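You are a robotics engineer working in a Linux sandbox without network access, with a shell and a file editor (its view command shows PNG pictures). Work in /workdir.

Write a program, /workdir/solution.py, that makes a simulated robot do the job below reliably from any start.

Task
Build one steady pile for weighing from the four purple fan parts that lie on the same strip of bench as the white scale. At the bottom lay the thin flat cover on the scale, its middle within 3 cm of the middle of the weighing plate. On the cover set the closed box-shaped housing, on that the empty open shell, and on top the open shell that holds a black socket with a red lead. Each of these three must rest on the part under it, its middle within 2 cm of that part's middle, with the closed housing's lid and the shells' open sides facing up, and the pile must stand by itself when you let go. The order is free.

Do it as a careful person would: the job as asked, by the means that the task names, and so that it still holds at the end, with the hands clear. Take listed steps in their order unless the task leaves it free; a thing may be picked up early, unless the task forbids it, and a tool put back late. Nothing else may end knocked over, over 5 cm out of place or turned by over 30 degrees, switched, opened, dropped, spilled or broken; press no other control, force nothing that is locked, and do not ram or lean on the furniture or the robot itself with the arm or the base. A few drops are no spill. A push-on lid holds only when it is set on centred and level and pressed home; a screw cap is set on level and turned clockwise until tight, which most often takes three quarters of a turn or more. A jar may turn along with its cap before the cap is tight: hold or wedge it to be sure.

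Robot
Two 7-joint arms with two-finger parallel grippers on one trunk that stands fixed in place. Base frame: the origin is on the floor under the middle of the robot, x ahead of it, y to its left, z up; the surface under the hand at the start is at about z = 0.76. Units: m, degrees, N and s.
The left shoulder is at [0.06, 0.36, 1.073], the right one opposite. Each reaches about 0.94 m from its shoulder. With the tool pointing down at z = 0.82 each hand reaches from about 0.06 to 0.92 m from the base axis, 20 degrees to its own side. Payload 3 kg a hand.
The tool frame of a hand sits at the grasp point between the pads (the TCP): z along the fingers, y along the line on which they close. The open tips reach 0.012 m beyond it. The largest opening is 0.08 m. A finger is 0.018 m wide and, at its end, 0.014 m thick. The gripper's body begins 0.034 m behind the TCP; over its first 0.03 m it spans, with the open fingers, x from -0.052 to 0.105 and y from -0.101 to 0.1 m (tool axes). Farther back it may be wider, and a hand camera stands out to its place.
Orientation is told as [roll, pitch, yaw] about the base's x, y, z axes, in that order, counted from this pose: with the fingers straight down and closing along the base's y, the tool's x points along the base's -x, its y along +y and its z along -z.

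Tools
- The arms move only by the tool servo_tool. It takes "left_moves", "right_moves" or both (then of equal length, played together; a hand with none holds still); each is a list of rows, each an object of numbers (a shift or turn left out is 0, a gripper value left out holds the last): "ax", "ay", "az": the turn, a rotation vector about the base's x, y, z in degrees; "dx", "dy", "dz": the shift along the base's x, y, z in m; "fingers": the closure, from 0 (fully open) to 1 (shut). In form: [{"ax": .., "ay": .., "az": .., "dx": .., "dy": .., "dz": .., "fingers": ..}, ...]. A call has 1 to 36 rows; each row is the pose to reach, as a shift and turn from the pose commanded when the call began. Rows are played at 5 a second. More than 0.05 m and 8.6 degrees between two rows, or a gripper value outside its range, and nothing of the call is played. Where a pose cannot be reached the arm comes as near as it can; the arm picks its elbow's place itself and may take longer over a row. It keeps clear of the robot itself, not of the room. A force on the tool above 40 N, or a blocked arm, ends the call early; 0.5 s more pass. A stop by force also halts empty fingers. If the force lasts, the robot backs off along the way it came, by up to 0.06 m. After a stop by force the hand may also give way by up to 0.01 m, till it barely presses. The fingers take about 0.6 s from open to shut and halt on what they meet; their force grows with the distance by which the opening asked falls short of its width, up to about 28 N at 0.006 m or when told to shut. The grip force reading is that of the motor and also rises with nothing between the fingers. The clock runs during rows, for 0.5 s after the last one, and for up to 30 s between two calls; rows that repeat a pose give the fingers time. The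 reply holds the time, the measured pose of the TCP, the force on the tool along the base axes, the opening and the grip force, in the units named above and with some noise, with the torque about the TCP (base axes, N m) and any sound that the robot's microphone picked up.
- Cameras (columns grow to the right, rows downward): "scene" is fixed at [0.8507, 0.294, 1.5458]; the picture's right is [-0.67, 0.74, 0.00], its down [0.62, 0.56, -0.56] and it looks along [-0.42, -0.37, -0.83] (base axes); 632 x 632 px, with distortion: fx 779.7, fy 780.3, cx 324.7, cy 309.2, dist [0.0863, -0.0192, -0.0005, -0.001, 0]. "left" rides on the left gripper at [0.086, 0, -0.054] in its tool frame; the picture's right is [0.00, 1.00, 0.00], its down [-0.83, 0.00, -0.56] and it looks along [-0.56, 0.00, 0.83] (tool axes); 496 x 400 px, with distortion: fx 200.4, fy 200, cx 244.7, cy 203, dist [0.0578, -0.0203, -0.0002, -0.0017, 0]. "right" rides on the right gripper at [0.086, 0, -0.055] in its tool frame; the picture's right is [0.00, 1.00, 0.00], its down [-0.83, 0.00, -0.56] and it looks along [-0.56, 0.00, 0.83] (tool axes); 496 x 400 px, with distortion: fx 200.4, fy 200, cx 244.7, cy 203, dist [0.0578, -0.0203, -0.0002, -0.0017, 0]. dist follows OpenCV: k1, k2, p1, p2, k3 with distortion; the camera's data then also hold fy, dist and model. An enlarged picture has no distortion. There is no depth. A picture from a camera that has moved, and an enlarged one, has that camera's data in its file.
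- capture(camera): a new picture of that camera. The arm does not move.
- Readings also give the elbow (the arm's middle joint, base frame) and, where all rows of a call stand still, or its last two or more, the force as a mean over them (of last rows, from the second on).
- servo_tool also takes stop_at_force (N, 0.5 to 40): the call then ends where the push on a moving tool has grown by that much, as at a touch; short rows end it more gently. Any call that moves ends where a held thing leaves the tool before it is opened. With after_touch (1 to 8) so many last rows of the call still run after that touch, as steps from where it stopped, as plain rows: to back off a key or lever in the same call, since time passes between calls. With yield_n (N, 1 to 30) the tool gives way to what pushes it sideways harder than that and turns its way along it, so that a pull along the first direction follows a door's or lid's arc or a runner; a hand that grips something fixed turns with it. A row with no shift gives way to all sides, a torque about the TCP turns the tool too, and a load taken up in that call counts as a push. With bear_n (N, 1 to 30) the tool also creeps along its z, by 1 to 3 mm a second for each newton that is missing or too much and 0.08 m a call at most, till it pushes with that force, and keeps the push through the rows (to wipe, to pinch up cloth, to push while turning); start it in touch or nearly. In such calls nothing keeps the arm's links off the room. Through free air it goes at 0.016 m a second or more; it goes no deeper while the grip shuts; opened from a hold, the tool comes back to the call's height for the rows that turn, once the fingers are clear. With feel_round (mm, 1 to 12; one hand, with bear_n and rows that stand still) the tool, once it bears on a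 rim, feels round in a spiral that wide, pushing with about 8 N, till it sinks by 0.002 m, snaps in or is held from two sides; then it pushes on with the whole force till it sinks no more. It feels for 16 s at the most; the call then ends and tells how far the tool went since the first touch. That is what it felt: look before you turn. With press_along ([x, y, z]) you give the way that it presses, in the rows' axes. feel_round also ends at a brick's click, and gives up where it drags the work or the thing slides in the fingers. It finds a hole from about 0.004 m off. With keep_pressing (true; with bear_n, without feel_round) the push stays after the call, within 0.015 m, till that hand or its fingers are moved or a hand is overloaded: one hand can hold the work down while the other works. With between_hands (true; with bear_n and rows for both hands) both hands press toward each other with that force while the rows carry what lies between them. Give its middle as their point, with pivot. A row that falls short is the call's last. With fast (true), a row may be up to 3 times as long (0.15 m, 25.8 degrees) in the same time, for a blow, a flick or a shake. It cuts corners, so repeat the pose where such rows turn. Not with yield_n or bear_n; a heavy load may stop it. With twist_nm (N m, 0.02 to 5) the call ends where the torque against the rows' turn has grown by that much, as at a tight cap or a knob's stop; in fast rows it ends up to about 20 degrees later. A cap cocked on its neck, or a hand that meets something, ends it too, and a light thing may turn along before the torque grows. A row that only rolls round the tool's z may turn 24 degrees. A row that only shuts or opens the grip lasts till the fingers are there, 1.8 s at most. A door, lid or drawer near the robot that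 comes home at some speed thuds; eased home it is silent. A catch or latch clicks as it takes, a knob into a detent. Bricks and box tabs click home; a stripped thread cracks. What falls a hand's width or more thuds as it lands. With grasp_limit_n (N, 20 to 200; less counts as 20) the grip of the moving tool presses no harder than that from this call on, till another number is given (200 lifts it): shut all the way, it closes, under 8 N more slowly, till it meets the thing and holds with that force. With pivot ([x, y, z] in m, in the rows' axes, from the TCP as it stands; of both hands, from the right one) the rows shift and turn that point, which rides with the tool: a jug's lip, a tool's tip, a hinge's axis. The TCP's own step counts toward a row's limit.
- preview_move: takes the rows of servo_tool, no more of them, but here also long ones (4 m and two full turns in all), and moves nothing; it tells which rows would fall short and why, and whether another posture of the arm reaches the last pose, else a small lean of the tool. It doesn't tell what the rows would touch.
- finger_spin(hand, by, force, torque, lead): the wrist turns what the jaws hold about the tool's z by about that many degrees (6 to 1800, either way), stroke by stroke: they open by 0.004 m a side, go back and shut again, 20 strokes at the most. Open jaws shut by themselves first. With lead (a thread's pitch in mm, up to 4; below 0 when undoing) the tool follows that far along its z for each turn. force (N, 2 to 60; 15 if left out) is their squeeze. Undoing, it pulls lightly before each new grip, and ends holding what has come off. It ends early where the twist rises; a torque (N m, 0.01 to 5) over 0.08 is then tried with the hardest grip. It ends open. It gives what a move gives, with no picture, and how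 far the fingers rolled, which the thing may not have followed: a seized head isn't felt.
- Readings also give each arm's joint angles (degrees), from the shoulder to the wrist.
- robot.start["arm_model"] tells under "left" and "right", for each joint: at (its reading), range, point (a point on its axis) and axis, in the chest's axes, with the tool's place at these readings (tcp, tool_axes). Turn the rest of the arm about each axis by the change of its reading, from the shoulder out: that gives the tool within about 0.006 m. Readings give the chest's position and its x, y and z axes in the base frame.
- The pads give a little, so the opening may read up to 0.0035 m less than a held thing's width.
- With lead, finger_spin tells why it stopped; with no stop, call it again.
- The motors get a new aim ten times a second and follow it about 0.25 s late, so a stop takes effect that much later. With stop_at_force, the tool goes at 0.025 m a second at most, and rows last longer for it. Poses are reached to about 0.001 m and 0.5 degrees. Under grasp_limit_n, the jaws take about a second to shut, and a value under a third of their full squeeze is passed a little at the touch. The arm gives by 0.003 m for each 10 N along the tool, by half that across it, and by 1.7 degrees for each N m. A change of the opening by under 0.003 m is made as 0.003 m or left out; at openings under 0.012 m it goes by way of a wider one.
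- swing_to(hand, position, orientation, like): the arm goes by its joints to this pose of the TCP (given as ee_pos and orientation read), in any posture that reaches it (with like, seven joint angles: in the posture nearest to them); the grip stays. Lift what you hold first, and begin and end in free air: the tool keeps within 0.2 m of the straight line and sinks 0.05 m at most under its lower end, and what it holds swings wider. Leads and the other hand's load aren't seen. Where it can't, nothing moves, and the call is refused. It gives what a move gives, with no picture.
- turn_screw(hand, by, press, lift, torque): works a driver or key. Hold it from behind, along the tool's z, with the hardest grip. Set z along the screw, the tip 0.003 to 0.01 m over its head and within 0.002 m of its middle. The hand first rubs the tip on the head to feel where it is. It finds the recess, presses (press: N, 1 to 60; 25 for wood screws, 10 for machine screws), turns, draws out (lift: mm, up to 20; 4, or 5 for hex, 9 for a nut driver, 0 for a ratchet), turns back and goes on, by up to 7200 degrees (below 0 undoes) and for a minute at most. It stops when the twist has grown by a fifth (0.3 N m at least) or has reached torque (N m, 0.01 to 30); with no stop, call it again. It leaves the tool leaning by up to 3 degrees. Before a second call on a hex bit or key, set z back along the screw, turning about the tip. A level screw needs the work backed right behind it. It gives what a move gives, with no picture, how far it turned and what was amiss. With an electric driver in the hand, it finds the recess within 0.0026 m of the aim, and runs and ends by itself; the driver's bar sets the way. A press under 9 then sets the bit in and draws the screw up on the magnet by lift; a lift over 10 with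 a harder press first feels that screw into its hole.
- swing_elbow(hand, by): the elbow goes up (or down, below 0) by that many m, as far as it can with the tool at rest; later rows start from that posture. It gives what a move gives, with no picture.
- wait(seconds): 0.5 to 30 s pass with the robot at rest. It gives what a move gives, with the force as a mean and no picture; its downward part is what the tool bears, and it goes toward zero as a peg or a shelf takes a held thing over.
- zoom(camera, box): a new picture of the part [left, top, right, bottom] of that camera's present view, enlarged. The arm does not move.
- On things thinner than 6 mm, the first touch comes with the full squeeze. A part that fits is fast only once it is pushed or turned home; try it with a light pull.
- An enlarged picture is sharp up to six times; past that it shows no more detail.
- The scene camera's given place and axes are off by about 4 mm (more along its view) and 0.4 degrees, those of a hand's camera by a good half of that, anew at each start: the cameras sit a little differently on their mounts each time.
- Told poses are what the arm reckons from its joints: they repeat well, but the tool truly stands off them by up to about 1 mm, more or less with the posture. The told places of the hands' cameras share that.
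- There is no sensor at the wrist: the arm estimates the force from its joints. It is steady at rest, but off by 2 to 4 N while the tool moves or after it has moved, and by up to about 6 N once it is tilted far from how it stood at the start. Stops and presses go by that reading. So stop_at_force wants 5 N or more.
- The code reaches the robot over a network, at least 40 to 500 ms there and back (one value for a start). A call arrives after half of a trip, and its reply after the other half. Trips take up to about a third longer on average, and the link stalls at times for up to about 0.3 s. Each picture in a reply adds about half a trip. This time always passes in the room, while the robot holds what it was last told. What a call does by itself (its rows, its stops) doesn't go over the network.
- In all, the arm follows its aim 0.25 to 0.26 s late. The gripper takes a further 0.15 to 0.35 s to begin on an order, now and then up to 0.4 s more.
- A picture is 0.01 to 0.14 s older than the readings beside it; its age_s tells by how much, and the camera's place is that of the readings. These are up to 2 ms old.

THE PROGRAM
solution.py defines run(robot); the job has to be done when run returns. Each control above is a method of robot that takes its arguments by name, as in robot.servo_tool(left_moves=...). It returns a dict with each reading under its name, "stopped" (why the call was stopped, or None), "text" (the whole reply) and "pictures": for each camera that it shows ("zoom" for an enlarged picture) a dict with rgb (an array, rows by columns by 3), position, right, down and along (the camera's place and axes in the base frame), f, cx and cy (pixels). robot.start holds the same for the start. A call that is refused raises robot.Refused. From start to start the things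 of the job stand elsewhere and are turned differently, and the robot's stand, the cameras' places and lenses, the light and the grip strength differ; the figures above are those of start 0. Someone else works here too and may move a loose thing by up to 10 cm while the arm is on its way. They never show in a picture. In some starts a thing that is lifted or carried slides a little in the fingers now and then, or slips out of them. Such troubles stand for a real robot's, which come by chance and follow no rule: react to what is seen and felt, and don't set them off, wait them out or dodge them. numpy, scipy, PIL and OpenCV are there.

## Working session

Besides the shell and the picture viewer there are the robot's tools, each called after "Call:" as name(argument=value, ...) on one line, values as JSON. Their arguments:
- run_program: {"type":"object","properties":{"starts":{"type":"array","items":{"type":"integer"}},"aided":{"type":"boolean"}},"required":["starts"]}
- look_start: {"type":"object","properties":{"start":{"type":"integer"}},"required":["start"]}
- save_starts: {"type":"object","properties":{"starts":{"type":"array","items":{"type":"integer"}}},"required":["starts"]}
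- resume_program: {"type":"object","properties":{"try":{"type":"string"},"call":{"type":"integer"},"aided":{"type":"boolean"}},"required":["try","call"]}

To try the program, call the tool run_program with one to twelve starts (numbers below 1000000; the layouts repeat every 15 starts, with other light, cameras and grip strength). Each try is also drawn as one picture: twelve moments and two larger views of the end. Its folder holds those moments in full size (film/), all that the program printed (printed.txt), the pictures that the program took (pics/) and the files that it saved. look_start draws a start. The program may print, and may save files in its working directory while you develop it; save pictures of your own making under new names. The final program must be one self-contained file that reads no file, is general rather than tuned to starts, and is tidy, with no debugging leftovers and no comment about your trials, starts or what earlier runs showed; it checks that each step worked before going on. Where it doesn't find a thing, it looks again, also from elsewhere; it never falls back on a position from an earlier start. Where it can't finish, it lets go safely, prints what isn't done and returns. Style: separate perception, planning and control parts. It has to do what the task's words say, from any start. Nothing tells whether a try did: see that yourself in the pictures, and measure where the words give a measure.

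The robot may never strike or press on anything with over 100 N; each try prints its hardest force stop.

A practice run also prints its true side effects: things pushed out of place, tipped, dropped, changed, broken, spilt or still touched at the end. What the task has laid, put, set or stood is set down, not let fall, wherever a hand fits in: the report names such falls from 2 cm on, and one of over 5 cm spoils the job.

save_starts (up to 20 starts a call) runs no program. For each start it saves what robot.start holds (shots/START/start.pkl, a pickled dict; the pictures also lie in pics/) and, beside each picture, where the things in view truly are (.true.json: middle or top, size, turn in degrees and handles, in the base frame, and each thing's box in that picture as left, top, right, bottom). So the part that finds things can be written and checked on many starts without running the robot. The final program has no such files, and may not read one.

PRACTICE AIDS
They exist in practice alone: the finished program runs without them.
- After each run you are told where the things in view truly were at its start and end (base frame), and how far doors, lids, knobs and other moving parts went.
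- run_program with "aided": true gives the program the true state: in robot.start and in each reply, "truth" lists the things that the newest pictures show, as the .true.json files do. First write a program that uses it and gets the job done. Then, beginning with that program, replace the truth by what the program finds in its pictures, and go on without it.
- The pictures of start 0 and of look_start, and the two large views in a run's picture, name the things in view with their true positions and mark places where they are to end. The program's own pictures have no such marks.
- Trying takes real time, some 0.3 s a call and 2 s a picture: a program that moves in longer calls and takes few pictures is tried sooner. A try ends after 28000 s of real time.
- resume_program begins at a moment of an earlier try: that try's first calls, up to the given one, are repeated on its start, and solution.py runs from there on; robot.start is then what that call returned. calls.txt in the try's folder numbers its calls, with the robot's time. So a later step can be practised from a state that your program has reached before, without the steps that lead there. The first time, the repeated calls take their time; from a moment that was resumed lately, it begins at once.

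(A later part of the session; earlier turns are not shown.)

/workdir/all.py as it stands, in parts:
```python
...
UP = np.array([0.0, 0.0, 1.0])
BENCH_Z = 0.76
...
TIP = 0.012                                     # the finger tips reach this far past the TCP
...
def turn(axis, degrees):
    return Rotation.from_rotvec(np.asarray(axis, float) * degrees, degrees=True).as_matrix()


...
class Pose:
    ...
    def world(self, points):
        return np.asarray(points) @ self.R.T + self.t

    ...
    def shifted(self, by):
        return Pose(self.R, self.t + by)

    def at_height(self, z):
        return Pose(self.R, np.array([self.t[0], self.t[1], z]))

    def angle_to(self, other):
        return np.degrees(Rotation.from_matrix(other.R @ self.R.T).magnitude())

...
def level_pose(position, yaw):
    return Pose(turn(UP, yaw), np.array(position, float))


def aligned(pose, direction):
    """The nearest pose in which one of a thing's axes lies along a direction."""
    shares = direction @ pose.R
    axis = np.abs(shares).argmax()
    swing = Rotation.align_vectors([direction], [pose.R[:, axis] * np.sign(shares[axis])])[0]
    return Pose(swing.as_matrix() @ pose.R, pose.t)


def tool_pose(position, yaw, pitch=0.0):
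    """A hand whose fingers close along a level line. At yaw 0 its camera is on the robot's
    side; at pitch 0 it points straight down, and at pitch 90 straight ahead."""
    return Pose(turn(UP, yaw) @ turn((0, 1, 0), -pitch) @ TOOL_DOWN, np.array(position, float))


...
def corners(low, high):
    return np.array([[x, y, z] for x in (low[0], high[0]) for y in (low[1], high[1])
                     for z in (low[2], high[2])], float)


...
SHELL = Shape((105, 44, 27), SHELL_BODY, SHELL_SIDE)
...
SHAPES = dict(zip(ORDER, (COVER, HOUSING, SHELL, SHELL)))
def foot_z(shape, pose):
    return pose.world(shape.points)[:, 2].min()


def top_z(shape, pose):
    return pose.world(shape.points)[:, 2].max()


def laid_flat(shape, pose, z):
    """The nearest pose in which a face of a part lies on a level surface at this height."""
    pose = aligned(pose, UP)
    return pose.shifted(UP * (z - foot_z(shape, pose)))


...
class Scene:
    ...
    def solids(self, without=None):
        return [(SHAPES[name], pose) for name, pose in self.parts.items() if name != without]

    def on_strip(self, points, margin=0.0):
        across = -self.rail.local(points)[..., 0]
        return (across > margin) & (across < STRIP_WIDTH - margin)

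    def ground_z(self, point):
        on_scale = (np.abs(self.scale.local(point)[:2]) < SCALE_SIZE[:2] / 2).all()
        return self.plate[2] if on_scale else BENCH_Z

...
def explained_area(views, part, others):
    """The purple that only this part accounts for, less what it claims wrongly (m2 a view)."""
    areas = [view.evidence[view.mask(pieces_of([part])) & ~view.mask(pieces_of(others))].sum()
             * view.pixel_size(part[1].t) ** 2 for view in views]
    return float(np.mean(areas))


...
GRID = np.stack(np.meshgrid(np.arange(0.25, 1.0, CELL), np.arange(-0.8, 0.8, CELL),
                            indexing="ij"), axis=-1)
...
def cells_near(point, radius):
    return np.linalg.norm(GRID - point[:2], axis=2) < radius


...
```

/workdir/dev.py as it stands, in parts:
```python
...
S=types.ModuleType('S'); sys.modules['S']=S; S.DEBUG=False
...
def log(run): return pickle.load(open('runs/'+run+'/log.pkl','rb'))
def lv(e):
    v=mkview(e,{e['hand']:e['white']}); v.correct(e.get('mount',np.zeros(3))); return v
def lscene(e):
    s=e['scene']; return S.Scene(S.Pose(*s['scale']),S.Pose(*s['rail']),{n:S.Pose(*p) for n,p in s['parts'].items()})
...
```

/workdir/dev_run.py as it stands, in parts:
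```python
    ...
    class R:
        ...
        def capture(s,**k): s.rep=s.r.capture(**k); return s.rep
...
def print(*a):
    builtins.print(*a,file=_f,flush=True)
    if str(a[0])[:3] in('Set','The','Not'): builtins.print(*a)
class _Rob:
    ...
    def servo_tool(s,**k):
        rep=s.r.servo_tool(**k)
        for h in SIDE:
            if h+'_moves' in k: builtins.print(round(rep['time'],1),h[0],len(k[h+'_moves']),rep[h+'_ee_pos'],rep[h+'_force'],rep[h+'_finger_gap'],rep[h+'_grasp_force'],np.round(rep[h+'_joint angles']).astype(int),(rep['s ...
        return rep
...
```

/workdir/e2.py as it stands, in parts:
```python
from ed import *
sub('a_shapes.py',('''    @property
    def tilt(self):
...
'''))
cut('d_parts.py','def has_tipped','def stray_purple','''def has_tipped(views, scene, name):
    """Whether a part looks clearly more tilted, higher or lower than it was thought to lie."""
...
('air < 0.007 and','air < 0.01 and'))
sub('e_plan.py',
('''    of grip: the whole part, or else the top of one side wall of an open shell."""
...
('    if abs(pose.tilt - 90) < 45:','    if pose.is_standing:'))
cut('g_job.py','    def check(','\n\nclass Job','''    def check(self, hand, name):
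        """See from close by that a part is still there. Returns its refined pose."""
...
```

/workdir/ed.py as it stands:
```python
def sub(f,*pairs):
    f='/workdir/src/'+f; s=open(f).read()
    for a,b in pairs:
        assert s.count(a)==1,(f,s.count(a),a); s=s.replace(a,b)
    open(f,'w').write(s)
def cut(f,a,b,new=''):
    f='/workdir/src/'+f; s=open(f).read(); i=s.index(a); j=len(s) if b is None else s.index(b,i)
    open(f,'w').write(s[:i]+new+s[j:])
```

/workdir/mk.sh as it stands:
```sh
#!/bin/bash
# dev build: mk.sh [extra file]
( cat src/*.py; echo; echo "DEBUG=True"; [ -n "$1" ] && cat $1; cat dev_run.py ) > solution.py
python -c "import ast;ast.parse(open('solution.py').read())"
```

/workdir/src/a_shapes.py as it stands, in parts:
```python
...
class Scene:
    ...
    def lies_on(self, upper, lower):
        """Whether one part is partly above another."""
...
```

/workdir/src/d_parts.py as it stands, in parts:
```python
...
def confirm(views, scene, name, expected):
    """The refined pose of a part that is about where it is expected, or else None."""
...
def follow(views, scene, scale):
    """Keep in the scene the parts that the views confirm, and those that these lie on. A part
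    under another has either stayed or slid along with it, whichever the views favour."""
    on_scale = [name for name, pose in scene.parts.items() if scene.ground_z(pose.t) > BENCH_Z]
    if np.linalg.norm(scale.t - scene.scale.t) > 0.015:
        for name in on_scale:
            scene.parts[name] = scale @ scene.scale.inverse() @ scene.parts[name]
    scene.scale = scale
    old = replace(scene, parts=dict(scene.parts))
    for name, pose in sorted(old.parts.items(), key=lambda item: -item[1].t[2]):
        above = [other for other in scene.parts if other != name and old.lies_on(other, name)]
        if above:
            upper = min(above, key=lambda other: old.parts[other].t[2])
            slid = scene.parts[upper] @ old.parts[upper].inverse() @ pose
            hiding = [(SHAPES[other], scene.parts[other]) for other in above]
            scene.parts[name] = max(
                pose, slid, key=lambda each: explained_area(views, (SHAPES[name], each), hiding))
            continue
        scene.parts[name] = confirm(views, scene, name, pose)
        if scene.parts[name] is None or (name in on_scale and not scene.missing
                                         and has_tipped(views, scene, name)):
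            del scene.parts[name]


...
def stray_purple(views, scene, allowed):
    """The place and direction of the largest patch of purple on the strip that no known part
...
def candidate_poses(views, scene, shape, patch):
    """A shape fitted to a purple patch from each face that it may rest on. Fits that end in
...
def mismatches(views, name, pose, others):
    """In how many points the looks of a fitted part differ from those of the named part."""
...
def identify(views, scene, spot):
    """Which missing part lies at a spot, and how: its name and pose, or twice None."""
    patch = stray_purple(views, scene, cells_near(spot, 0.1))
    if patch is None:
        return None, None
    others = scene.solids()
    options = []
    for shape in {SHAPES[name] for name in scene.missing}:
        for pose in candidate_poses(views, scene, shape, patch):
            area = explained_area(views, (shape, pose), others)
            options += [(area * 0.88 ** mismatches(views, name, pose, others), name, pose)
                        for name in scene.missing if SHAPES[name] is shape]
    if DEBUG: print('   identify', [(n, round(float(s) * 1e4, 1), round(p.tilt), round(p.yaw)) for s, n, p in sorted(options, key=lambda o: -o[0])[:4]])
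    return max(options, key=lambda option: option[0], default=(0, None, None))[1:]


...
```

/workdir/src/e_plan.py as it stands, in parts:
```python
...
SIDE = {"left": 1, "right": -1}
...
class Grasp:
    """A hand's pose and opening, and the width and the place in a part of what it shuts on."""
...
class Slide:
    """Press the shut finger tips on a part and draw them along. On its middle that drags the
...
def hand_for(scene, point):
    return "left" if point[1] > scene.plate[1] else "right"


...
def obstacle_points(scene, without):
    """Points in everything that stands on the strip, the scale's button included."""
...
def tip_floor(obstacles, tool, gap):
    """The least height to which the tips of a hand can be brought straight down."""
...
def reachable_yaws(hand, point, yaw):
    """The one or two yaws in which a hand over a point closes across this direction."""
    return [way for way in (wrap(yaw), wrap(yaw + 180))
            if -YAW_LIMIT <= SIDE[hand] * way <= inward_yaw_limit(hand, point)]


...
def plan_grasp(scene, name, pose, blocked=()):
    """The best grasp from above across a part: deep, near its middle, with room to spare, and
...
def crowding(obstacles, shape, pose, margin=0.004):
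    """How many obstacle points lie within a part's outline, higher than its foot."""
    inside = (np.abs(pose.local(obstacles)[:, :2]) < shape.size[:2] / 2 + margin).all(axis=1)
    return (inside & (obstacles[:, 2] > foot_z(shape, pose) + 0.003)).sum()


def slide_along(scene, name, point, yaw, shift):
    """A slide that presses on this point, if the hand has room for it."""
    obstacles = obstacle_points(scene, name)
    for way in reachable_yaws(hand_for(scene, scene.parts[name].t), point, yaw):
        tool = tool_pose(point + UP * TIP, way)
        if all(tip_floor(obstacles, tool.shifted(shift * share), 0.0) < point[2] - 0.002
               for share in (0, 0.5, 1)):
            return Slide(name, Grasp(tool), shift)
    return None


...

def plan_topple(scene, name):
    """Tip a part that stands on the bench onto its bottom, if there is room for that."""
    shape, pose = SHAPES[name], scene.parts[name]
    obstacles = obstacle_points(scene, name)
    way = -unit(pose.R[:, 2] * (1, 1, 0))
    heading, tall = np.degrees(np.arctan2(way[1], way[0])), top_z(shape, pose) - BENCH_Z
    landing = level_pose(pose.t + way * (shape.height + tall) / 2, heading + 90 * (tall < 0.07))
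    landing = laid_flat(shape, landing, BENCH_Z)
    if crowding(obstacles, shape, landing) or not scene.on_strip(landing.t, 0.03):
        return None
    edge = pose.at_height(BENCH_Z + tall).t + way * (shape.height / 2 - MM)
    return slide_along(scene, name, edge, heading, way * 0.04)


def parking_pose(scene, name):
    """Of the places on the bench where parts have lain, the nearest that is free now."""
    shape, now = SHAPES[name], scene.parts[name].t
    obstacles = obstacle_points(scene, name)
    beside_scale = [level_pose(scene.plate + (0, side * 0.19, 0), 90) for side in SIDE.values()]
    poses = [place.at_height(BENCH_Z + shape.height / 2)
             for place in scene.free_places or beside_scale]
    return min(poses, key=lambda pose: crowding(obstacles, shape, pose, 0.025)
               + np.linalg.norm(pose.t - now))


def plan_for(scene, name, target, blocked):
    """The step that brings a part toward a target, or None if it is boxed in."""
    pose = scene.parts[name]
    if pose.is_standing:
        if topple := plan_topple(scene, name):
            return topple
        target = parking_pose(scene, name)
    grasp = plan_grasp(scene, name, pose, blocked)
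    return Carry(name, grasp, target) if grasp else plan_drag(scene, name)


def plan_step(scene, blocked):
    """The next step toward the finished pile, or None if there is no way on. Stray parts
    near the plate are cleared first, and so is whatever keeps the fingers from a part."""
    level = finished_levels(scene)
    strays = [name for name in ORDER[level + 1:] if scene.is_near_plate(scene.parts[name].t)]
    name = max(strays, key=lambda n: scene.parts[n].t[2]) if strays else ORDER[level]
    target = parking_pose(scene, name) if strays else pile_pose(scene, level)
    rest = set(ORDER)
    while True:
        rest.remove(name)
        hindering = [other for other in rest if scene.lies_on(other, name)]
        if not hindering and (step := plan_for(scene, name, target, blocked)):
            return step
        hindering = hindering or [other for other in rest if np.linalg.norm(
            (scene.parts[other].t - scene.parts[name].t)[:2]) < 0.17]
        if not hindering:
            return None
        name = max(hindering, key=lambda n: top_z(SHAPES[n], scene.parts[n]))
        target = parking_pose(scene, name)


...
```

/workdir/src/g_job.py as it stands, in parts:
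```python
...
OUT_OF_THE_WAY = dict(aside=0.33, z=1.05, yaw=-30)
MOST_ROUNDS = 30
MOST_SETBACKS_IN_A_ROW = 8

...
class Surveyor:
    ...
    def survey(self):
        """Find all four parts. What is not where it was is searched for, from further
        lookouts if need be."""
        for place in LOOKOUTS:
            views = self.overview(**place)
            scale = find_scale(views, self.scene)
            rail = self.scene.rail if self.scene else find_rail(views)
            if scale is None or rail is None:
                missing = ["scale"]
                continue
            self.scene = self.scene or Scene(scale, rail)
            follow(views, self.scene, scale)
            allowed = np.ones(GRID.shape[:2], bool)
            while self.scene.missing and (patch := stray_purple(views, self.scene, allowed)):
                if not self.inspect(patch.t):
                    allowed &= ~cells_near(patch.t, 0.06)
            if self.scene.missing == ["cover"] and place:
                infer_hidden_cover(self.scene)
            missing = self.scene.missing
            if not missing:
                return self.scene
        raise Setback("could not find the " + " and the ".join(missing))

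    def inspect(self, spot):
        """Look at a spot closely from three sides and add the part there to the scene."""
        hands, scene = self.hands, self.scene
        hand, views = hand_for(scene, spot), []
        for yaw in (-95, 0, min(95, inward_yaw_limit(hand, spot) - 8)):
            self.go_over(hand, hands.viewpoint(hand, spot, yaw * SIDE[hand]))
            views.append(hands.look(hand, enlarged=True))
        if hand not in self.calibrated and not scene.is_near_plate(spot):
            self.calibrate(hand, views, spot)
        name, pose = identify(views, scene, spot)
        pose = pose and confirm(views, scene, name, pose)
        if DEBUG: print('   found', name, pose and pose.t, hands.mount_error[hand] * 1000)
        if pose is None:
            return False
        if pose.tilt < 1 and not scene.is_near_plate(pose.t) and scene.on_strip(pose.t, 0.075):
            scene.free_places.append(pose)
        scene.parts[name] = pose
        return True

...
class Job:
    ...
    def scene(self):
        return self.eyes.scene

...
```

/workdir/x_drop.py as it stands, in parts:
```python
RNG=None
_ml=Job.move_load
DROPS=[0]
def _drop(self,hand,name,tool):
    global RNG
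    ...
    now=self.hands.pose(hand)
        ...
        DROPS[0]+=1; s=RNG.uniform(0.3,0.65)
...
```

View /workdir/v/a.png

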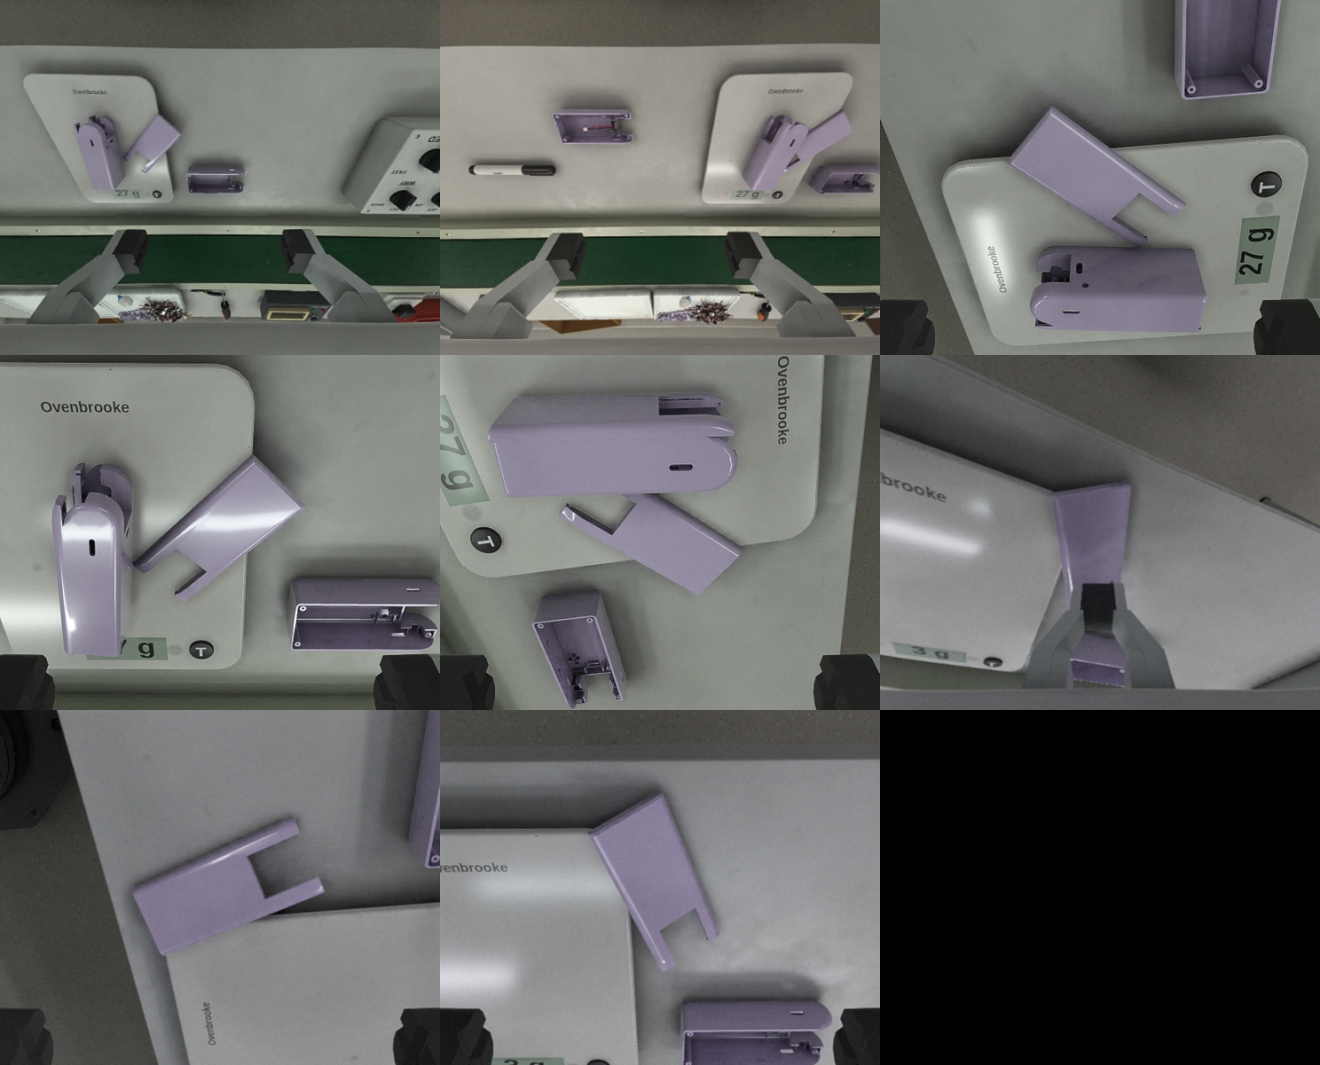

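```bash
cd /workdir; grep -n " 1\(49\|5[0-9]\)\.[0-9] s" runs/024_start16/calls.txt; cat > solution.py <<'E'
import numpy as np
def cover(robot):
    r=robot.capture(camera='left')
    return [(t['centre'],t.get('yaw'),t.get('foot_top_z')) for t in r['truth'] if (t['name']=='fan cover' and t['centre'][1]>-0.15) or t['name']=='kitchen scale']
def run(robot):
    print(cover(robot))
    rows=[dict(dy=-0.003*k) for k in range(1,16)]
    r=robot.servo_tool(left_moves=rows+rows[-1:],bear_n=6)
    print(r['left_ee_pos'],r['left_force'],r['stopped'],cover(robot))
    r=robot.servo_tool(left_moves=[dict(dz=0.02),dict(dz=0.04),dict(dz=0.04)])
    print(cover(robot))
E
```

```text
63:63 149.9 s servo_tool
64:64 151.9 s servo_tool
65:65 153.2 s servo_tool
66:66 157.5 s servo_tool
67:67 159.5 s servo_tool
```

Call:
resume_program(try="024_start16", call=65, aided=true)

```text
start 16: the program ran to its end; ended at 159 s after 5 calls; force stops 0; side effects: none; picture: runs/025_start16/film.png
truly, at the start (base frame, m): fan cover middle [0.513, 0.145, 0.763], turned 90.0 degrees; kitchen scale pan top [0.612, -0.05, 0.778], turned 90.0 degrees; closed fan shell middle [0.685, -0.22, 0.774], turned 90.0 degrees; fan shell middle [0.685, 0.12, 0.774], turned 90.0 degrees; fan cover middle [0.685, -0.221, 0.79], turned 90.0 degrees; wired fan shell middle [0.585, -0.31, 0.774], turned 90.0 degrees; belt speed dial middle [0.614, 0.415, 0.827], turned to 0.0 degrees (shut -60.0, open 60.0); belt direction switch middle [0.684, 0.412, 0.827], turned to 0.0 degrees (shut 0.0, open 60.0); socket lead middle [0.586, -0.312, 0.779], turned to -80.0 degrees (shut 0.0, open 105.0); charging socket middle [0.585, -0.286, 0.766], turned 90.0 degrees; belt mains switch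 middle [0.684, 0.478, 0.827], turned to 60.0 degrees (shut 0.0, open 60.0); belt stop button middle [0.618, 0.525, 0.825], slid to -0.0 (shut 0.0, open 0.004); kitchen scale middle [0.63, -0.05, 0.769], turned 90.0 degrees; kitchen scale tare button middle [0.716, 0.005, 0.779], slid to -0.0 (shut 0.0, open 0.002); belt start button middle [0.618, 0.575, 0.825], slid to -0.0 (shut 0.0, open 0.004); marker pen middle [0.665, -0.47, 0.769], turned 90.0 degrees
truly, at the end (base frame, m): fan cover middle [0.558, 0.021, 0.779], turned 9.0 degrees; kitchen scale pan top [0.612, -0.05, 0.778], turned 90.0 degrees; closed fan shell middle [0.685, -0.22, 0.774], turned 90.0 degrees; fan shell middle [0.685, 0.12, 0.774], turned 90.0 degrees; fan cover middle [0.685, -0.221, 0.79], turned 90.0 degrees; wired fan shell middle [0.585, -0.31, 0.774], turned 90.0 degrees; kitchen scale middle [0.63, -0.05, 0.769], turned 90.0 degrees; kitchen scale tare button middle [0.716, 0.005, 0.779], slid to -0.0 (shut 0.0, open 0.002); socket lead middle [0.586, -0.312, 0.779], turned to -80.0 degrees (shut 0.0, open 105.0); charging socket middle [0.585, -0.286, 0.766], turned 90.0 degrees; small button middle [0.599, -0.29, 0.764], turned 90.0 degrees; marker pen middle [0.665, -0.47, 0.769], turned 90.0 degrees; belt speed dial middle [0.614, 0.415, 0.827], turned to 0.0 degrees (shut -60.0, open 60.0); belt direction switch middle [0.684, 0.412, 0.827], turned to 0.0 degrees (shut 0.0, open 60.0)
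truly, parts that move: belt speed dial turns from -60 (shut) to 60 (open) degrees: 0 at the start, 0 to 0 on the way, 0 at the end; belt direction switch turns from 0 (shut) to 60 (open) degrees: 0 at the start, 0 to 0 on the way, 0 at the end; socket lead turns from 0 (shut) to 105 (open) degrees: -80 at the start, -80 to -80 on the way, -80 at the end; belt mains switch turns from 0 (shut) to 60 (open) degrees: 60 at the start, 60 to 60 on the way, 60 at the end; belt stop button slides from 0 (shut) to 4 (open) mm: -0 at the start, -0 to -0 on the way, -0 at the end; kitchen scale tare button slides from 0 (shut) to 2 (open) mm: -0 at the start, -0 to -0 on the way, -0 at the end; belt start button slides from 0 (shut) to 4 (open) mm: -0 at the start, -0 to -0 on the way, -0 at the end
[([0.56, 0.054, 0.772], 21.0, [0.76, 0.784]), ([0.63, -0.05, 0.769], 90.0, [0.76, 0.778])]
[0.5581, 0.0114, 0.7963] [1.2, 3.7, 5.5] None [([0.558, 0.019, 0.781], 11.0, [0.778, 0.784]), ([0.63, -0.05, 0.769], 90.0, [0.76, 0.778])]
[([0.558, 0.021, 0.779], 9.0, [0.773, 0.786]), ([0.63, -0.05, 0.769], 90.0, [0.76, 0.778])]
```

```bash
cd /workdir; python - <<'E'
from ed import *
cut('e_plan.py','def slide_along(','def plan_topple(','''def slide_along(scene, name, point, yaw, shift, climb=0.0):
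    """A slide that presses on this point, if the hand has room for it."""
    obstacles = obstacle_points(scene, name)
    for way in reachable_yaws(hand_for(scene, scene.parts[name].t), point, yaw):
        tool = tool_pose(point + UP * TIP, way)
        if all(tip_floor(obstacles, tool.shifted(shift * share), 0.0) < point[2] + climb - 0.002
               for share in (0, 0.5, 1)):
            return Slide(name, Grasp(tool), shift)
    return None


def lies_handy(scene, name, pose):
    """Whether a level part would lie free there, well away from an edge, and could be grasped."""
    around = pose.t + corners((-0.02, -0.02, 0), (0.02, 0.02, 0))
    return (len({scene.ground_z(point) for point in around}) == 1
            and crowding(obstacle_points(scene, name), SHAPES[name], pose) == 0
            and plan_grasp(scene, name, pose) is not None)


def plan_drag(scene, name):
    """The shortest slide to where a part can be grasped. One that leans on the scale is rather
    drawn up onto it, because the fingers slip on the way down a slope."""
    shape, pose = SHAPES[name], scene.parts[name]
    if shape is SHELL and pose.tilt < 45:
        return None
    obstacles = obstacle_points(scene, name)
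    leans = aligned(pose, UP).angle_to(pose) > 5
    under = pose.world(shape.filling) if leans else [pose.t]
    flat = laid_flat(shape, pose, max(scene.ground_z(point) for point in under))
    normal = pose.R @ flat.R.T @ UP
    point = pose.t + normal * (top_z(shape, flat) - flat.t[2])
    options = []
    for heading in range(0, 360, 30):
        way, crowded, was_handy = turn(UP, heading)[:, 0], crowding(obstacles, shape, flat), False
        for distance in np.arange(0.015, 0.125, 0.015):
            end = flat.shifted(way * distance)
            before, crowded = crowded, crowding(obstacles, shape, end)
            if crowded > 1.2 * before or not scene.on_strip(end.t, 0.035):
                break
            end = laid_flat(shape, end, min(scene.ground_z(end.t), foot_z(shape, flat)))
            handy = lies_handy(scene, name, end)
            if handy and was_handy:
                climb = max(top_z(shape, end) - point[2], 0)
                if slide := slide_along(scene, name, point, pose.yaw, way * distance, climb):
                    options.append((distance + 0.2 * max(normal @ way, 0), slide))
                break
            was_handy = handy
    return min(options, key=lambda option: option[0], default=(0, None))[1]


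''')
cut('e_plan.py','def parking_pose(','def plan_for(','''def parking_pose(scene, name):
    """The nearest other place on the bench that is free: where a part has lain before, or
    right beside the scale."""
    shape, obstacles = SHAPES[name], obstacle_points(scene, name)
    beside = [level_pose(scene.plate + (0, side * 0.21, 0), 90) for side in SIDE.values()]

    def cost(pose):
        distance = np.linalg.norm(pose.t - scene.parts[name].t)
        return (10 * crowding(obstacles, shape, pose) + 5 * (distance < 0.06)
                + 0.02 * crowding(obstacles, shape, pose, 0.025) + distance)

    z = BENCH_Z + shape.height / 2
    return min((place.at_height(z) for place in scene.free_places + beside), key=cost)


''')
sub('d_parts.py',('''    """Which missing part lies at a spot, and how: its name and pose, or twice None."""
''','''    """Which missing part lies at a spot, and how: its name and pose, or twice None. It may also
    be the cover from close by, since a part that knocked it away can hide that it is gone."""
'''),('''    others = scene.solids()
    options = []
    for shape in {SHAPES[name] for name in scene.missing}:
        for pose in candidate_poses(views, scene, shape, patch):
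            area = explained_area(views, (shape, pose), others)
            options += [(area * 0.88 ** mismatches(views, name, pose, others), name, pose)
                        for name in scene.missing if SHAPES[name] is shape]
''','''    others, doubts = scene.solids(), dict.fromkeys(scene.missing, 0)
    if "cover" in scene.parts and np.linalg.norm(scene.parts["cover"].t - patch.t) < 0.15:
        doubts["cover"] = 1
    options = []
    for shape in dict.fromkeys(SHAPES[name] for name in doubts):
        for pose in candidate_poses(views, scene, shape, patch):
            area = explained_area(views, (shape, pose), others)
            options += [(area * 0.88 ** (doubt + mismatches(views, name, pose, others)), name, pose)
                        for name, doubt in doubts.items() if SHAPES[name] is shape]
'''))
sub('g_job.py',('''            allowed = np.ones(GRID.shape[:2], bool)
            while self.scene.missing and (patch := stray_purple(views, self.scene, allowed)):
                if not self.inspect(patch.t):
                    allowed &= ~cells_near(patch.t, 0.06)
''','''            self.search(views)
'''),('''    def inspect(self, spot):
''','''    def search(self, views):
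        """Inspect the purple patches that no known part accounts for, the largest first."""
        allowed = np.ones(GRID.shape[:2], bool)
        for _ in range(MOST_INSPECTIONS):
            patch = self.scene.missing and stray_purple(views, self.scene, allowed)
            if not patch:
                return
            if not self.inspect(patch.t):
                allowed &= ~cells_near(patch.t, 0.06)

    def inspect(self, spot):
'''),('MOST_ROUNDS = 30\n','MOST_INSPECTIONS = 7\nMOST_ROUNDS = 30\n'))
E
cat > t10.py <<'E'
from dev import *
import time
L=log('024_start22')
views=[lv(L[i]) for i in (29,30,31)]; sc=lscene(L[31]); S.DEBUG=1
print({n:p.t*1000 for n,p in sc.parts.items()})
n,p=S.identify(views,sc,np.array([0.62,0.06,0.78])); print(n,p.t*1000,p.tilt,S.confirm(views,sc,n,p) is not None)
L=log('024_start16')
e=[e for e in L if e['tag'].startswith('check/approach/slide')][0]; sc=lscene(e)
t=time.time(); s=S.plan_drag(sc,'cover'); print(s.grasp.tool.t*1000,s.shift*1000,time.time()-t)
print(S.parking_pose(sc,'empty shell').t*1000)
e=[e for e in L if e['tag'].startswith('check/approach/pick')][1]; sc=lscene(e)
t=time.time(); s=S.plan_drag(sc,'cover'); print(s.grasp.tool.t*1000,s.shift*1000,time.time()-t)
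L=log('023_start107')
e=[e for e in L if e['tag'].startswith('check/approach/slide')][0]; sc=lscene(e)
t=time.time(); s=S.plan_drag(sc,'cover'); print(s.grasp.tool.t*1000,s.shift*1000,time.time()-t)
# flat cover against the scale's side
sc.parts['cover']=S.level_pose([0.62,0.06,0.763],0); print(S.plan_grasp(sc,'cover',sc.parts['cover']))
s=S.plan_drag(sc,'cover'); print(s and (s.grasp.tool.t*1000,s.shift*1000))
E
python t10.py
```

```text
{'empty shell': array([684. , 169.6, 773.5]), 'wired shell': array([ 588.1, -261.1,  773.5]), 'cover': array([618.6,  -2.3, 781. ])}
   identify [('cover', 26.3, 0, -45), ('cover', 24.2, 180, -44), ('housing', 21.1, 106, -46), ('cover', 18.4, 180, 135)]
   confirm cover 1.00 [-0. -0.  1.]
cover [615.9  65.7 781.1] 0.0014885009139554337 True
[558.  56. 787.] [ -0. -60.   0.] 0.14102387428283691
[614.5 160.  773.5]
[559.9  54.1 784.7] [ -0. -60.   0.] 0.14028000831604004
[603.5  67.8 784.2] [22.5 39.   0. ] 0.11948132514953613
None
(array([620.,  60., 778.]), array([22.5, 39. ,  0. ]))
```

```bash
cd /workdir; python - <<'E'
from ed import *
sub('d_parts.py',('''    """Which missing part lies at a spot, and how: its name and pose, or twice None. It may also
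    be the cover from close by, since a part that knocked it away can hide that it is gone."""
''','''    """Which missing part lies at a spot, and how: its name and pose, or twice None. It may also
    be a bare cover from close by, since a part that knocked it away can hide that it is gone."""
'''),('''    if "cover" in scene.parts and np.linalg.norm(scene.parts["cover"].t - patch.t) < 0.15:
        doubts["cover"] = 1
''','''    cover = scene.parts.get("cover")
    if cover and np.linalg.norm(cover.t - patch.t) < 0.15 and not scene.above("cover"):
        doubts["cover"] = 1
'''),('''        above = [other for other in scene.parts if other != name and old.lies_on(other, name)]
''','''        above = [other for other in old.above(name) if other in scene.parts]
'''))
sub('a_shapes.py',('''+ 0.01

''','''+ 0.01

    def above(self, name):
        return [other for other in self.parts if other != name and self.lies_on(other, name)]
'''))
sub('e_plan.py',('''[other for other in rest if scene.lies_on(other, name)]''','''[other for other in scene.above(name) if other in rest]'''))
E
tail -12 src/a_shapes.py; python t10.py | head -4; ./mk.sh x_drop.py
```

```text
        return np.linalg.norm((point - self.plate)[:2]) < 0.14

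    def lies_on(self, upper, lower):
        """Whether one part is partly above another."""
        top, bottom = (self.parts[name].world(SHAPES[name].filling) for name in (upper, lower))
        distance, nearest = cKDTree(bottom[:, :2]).query(top[:, :2])
        over = distance < 0.003
        return over.mean() > 0.05 and top[over, 2].mean() > bottom[nearest[over], 2].mean() + 0.01

    def above(self, name):
        return [other for other in self.parts if other != name and self.lies_on(other, name)]

{'empty shell': array([684. , 169.6, 773.5]), 'wired shell': array([ 588.1, -261.1,  773.5]), 'cover': array([618.6,  -2.3, 781. ])}
   identify [('cover', 26.3, 0, -45), ('cover', 24.2, 180, -44), ('housing', 21.1, 106, -46), ('cover', 18.4, 180, 135)]
   confirm cover 1.00 [-0. -0.  1.]
cover [615.9  65.7 781.1] 0.0014885009139554337 True
```

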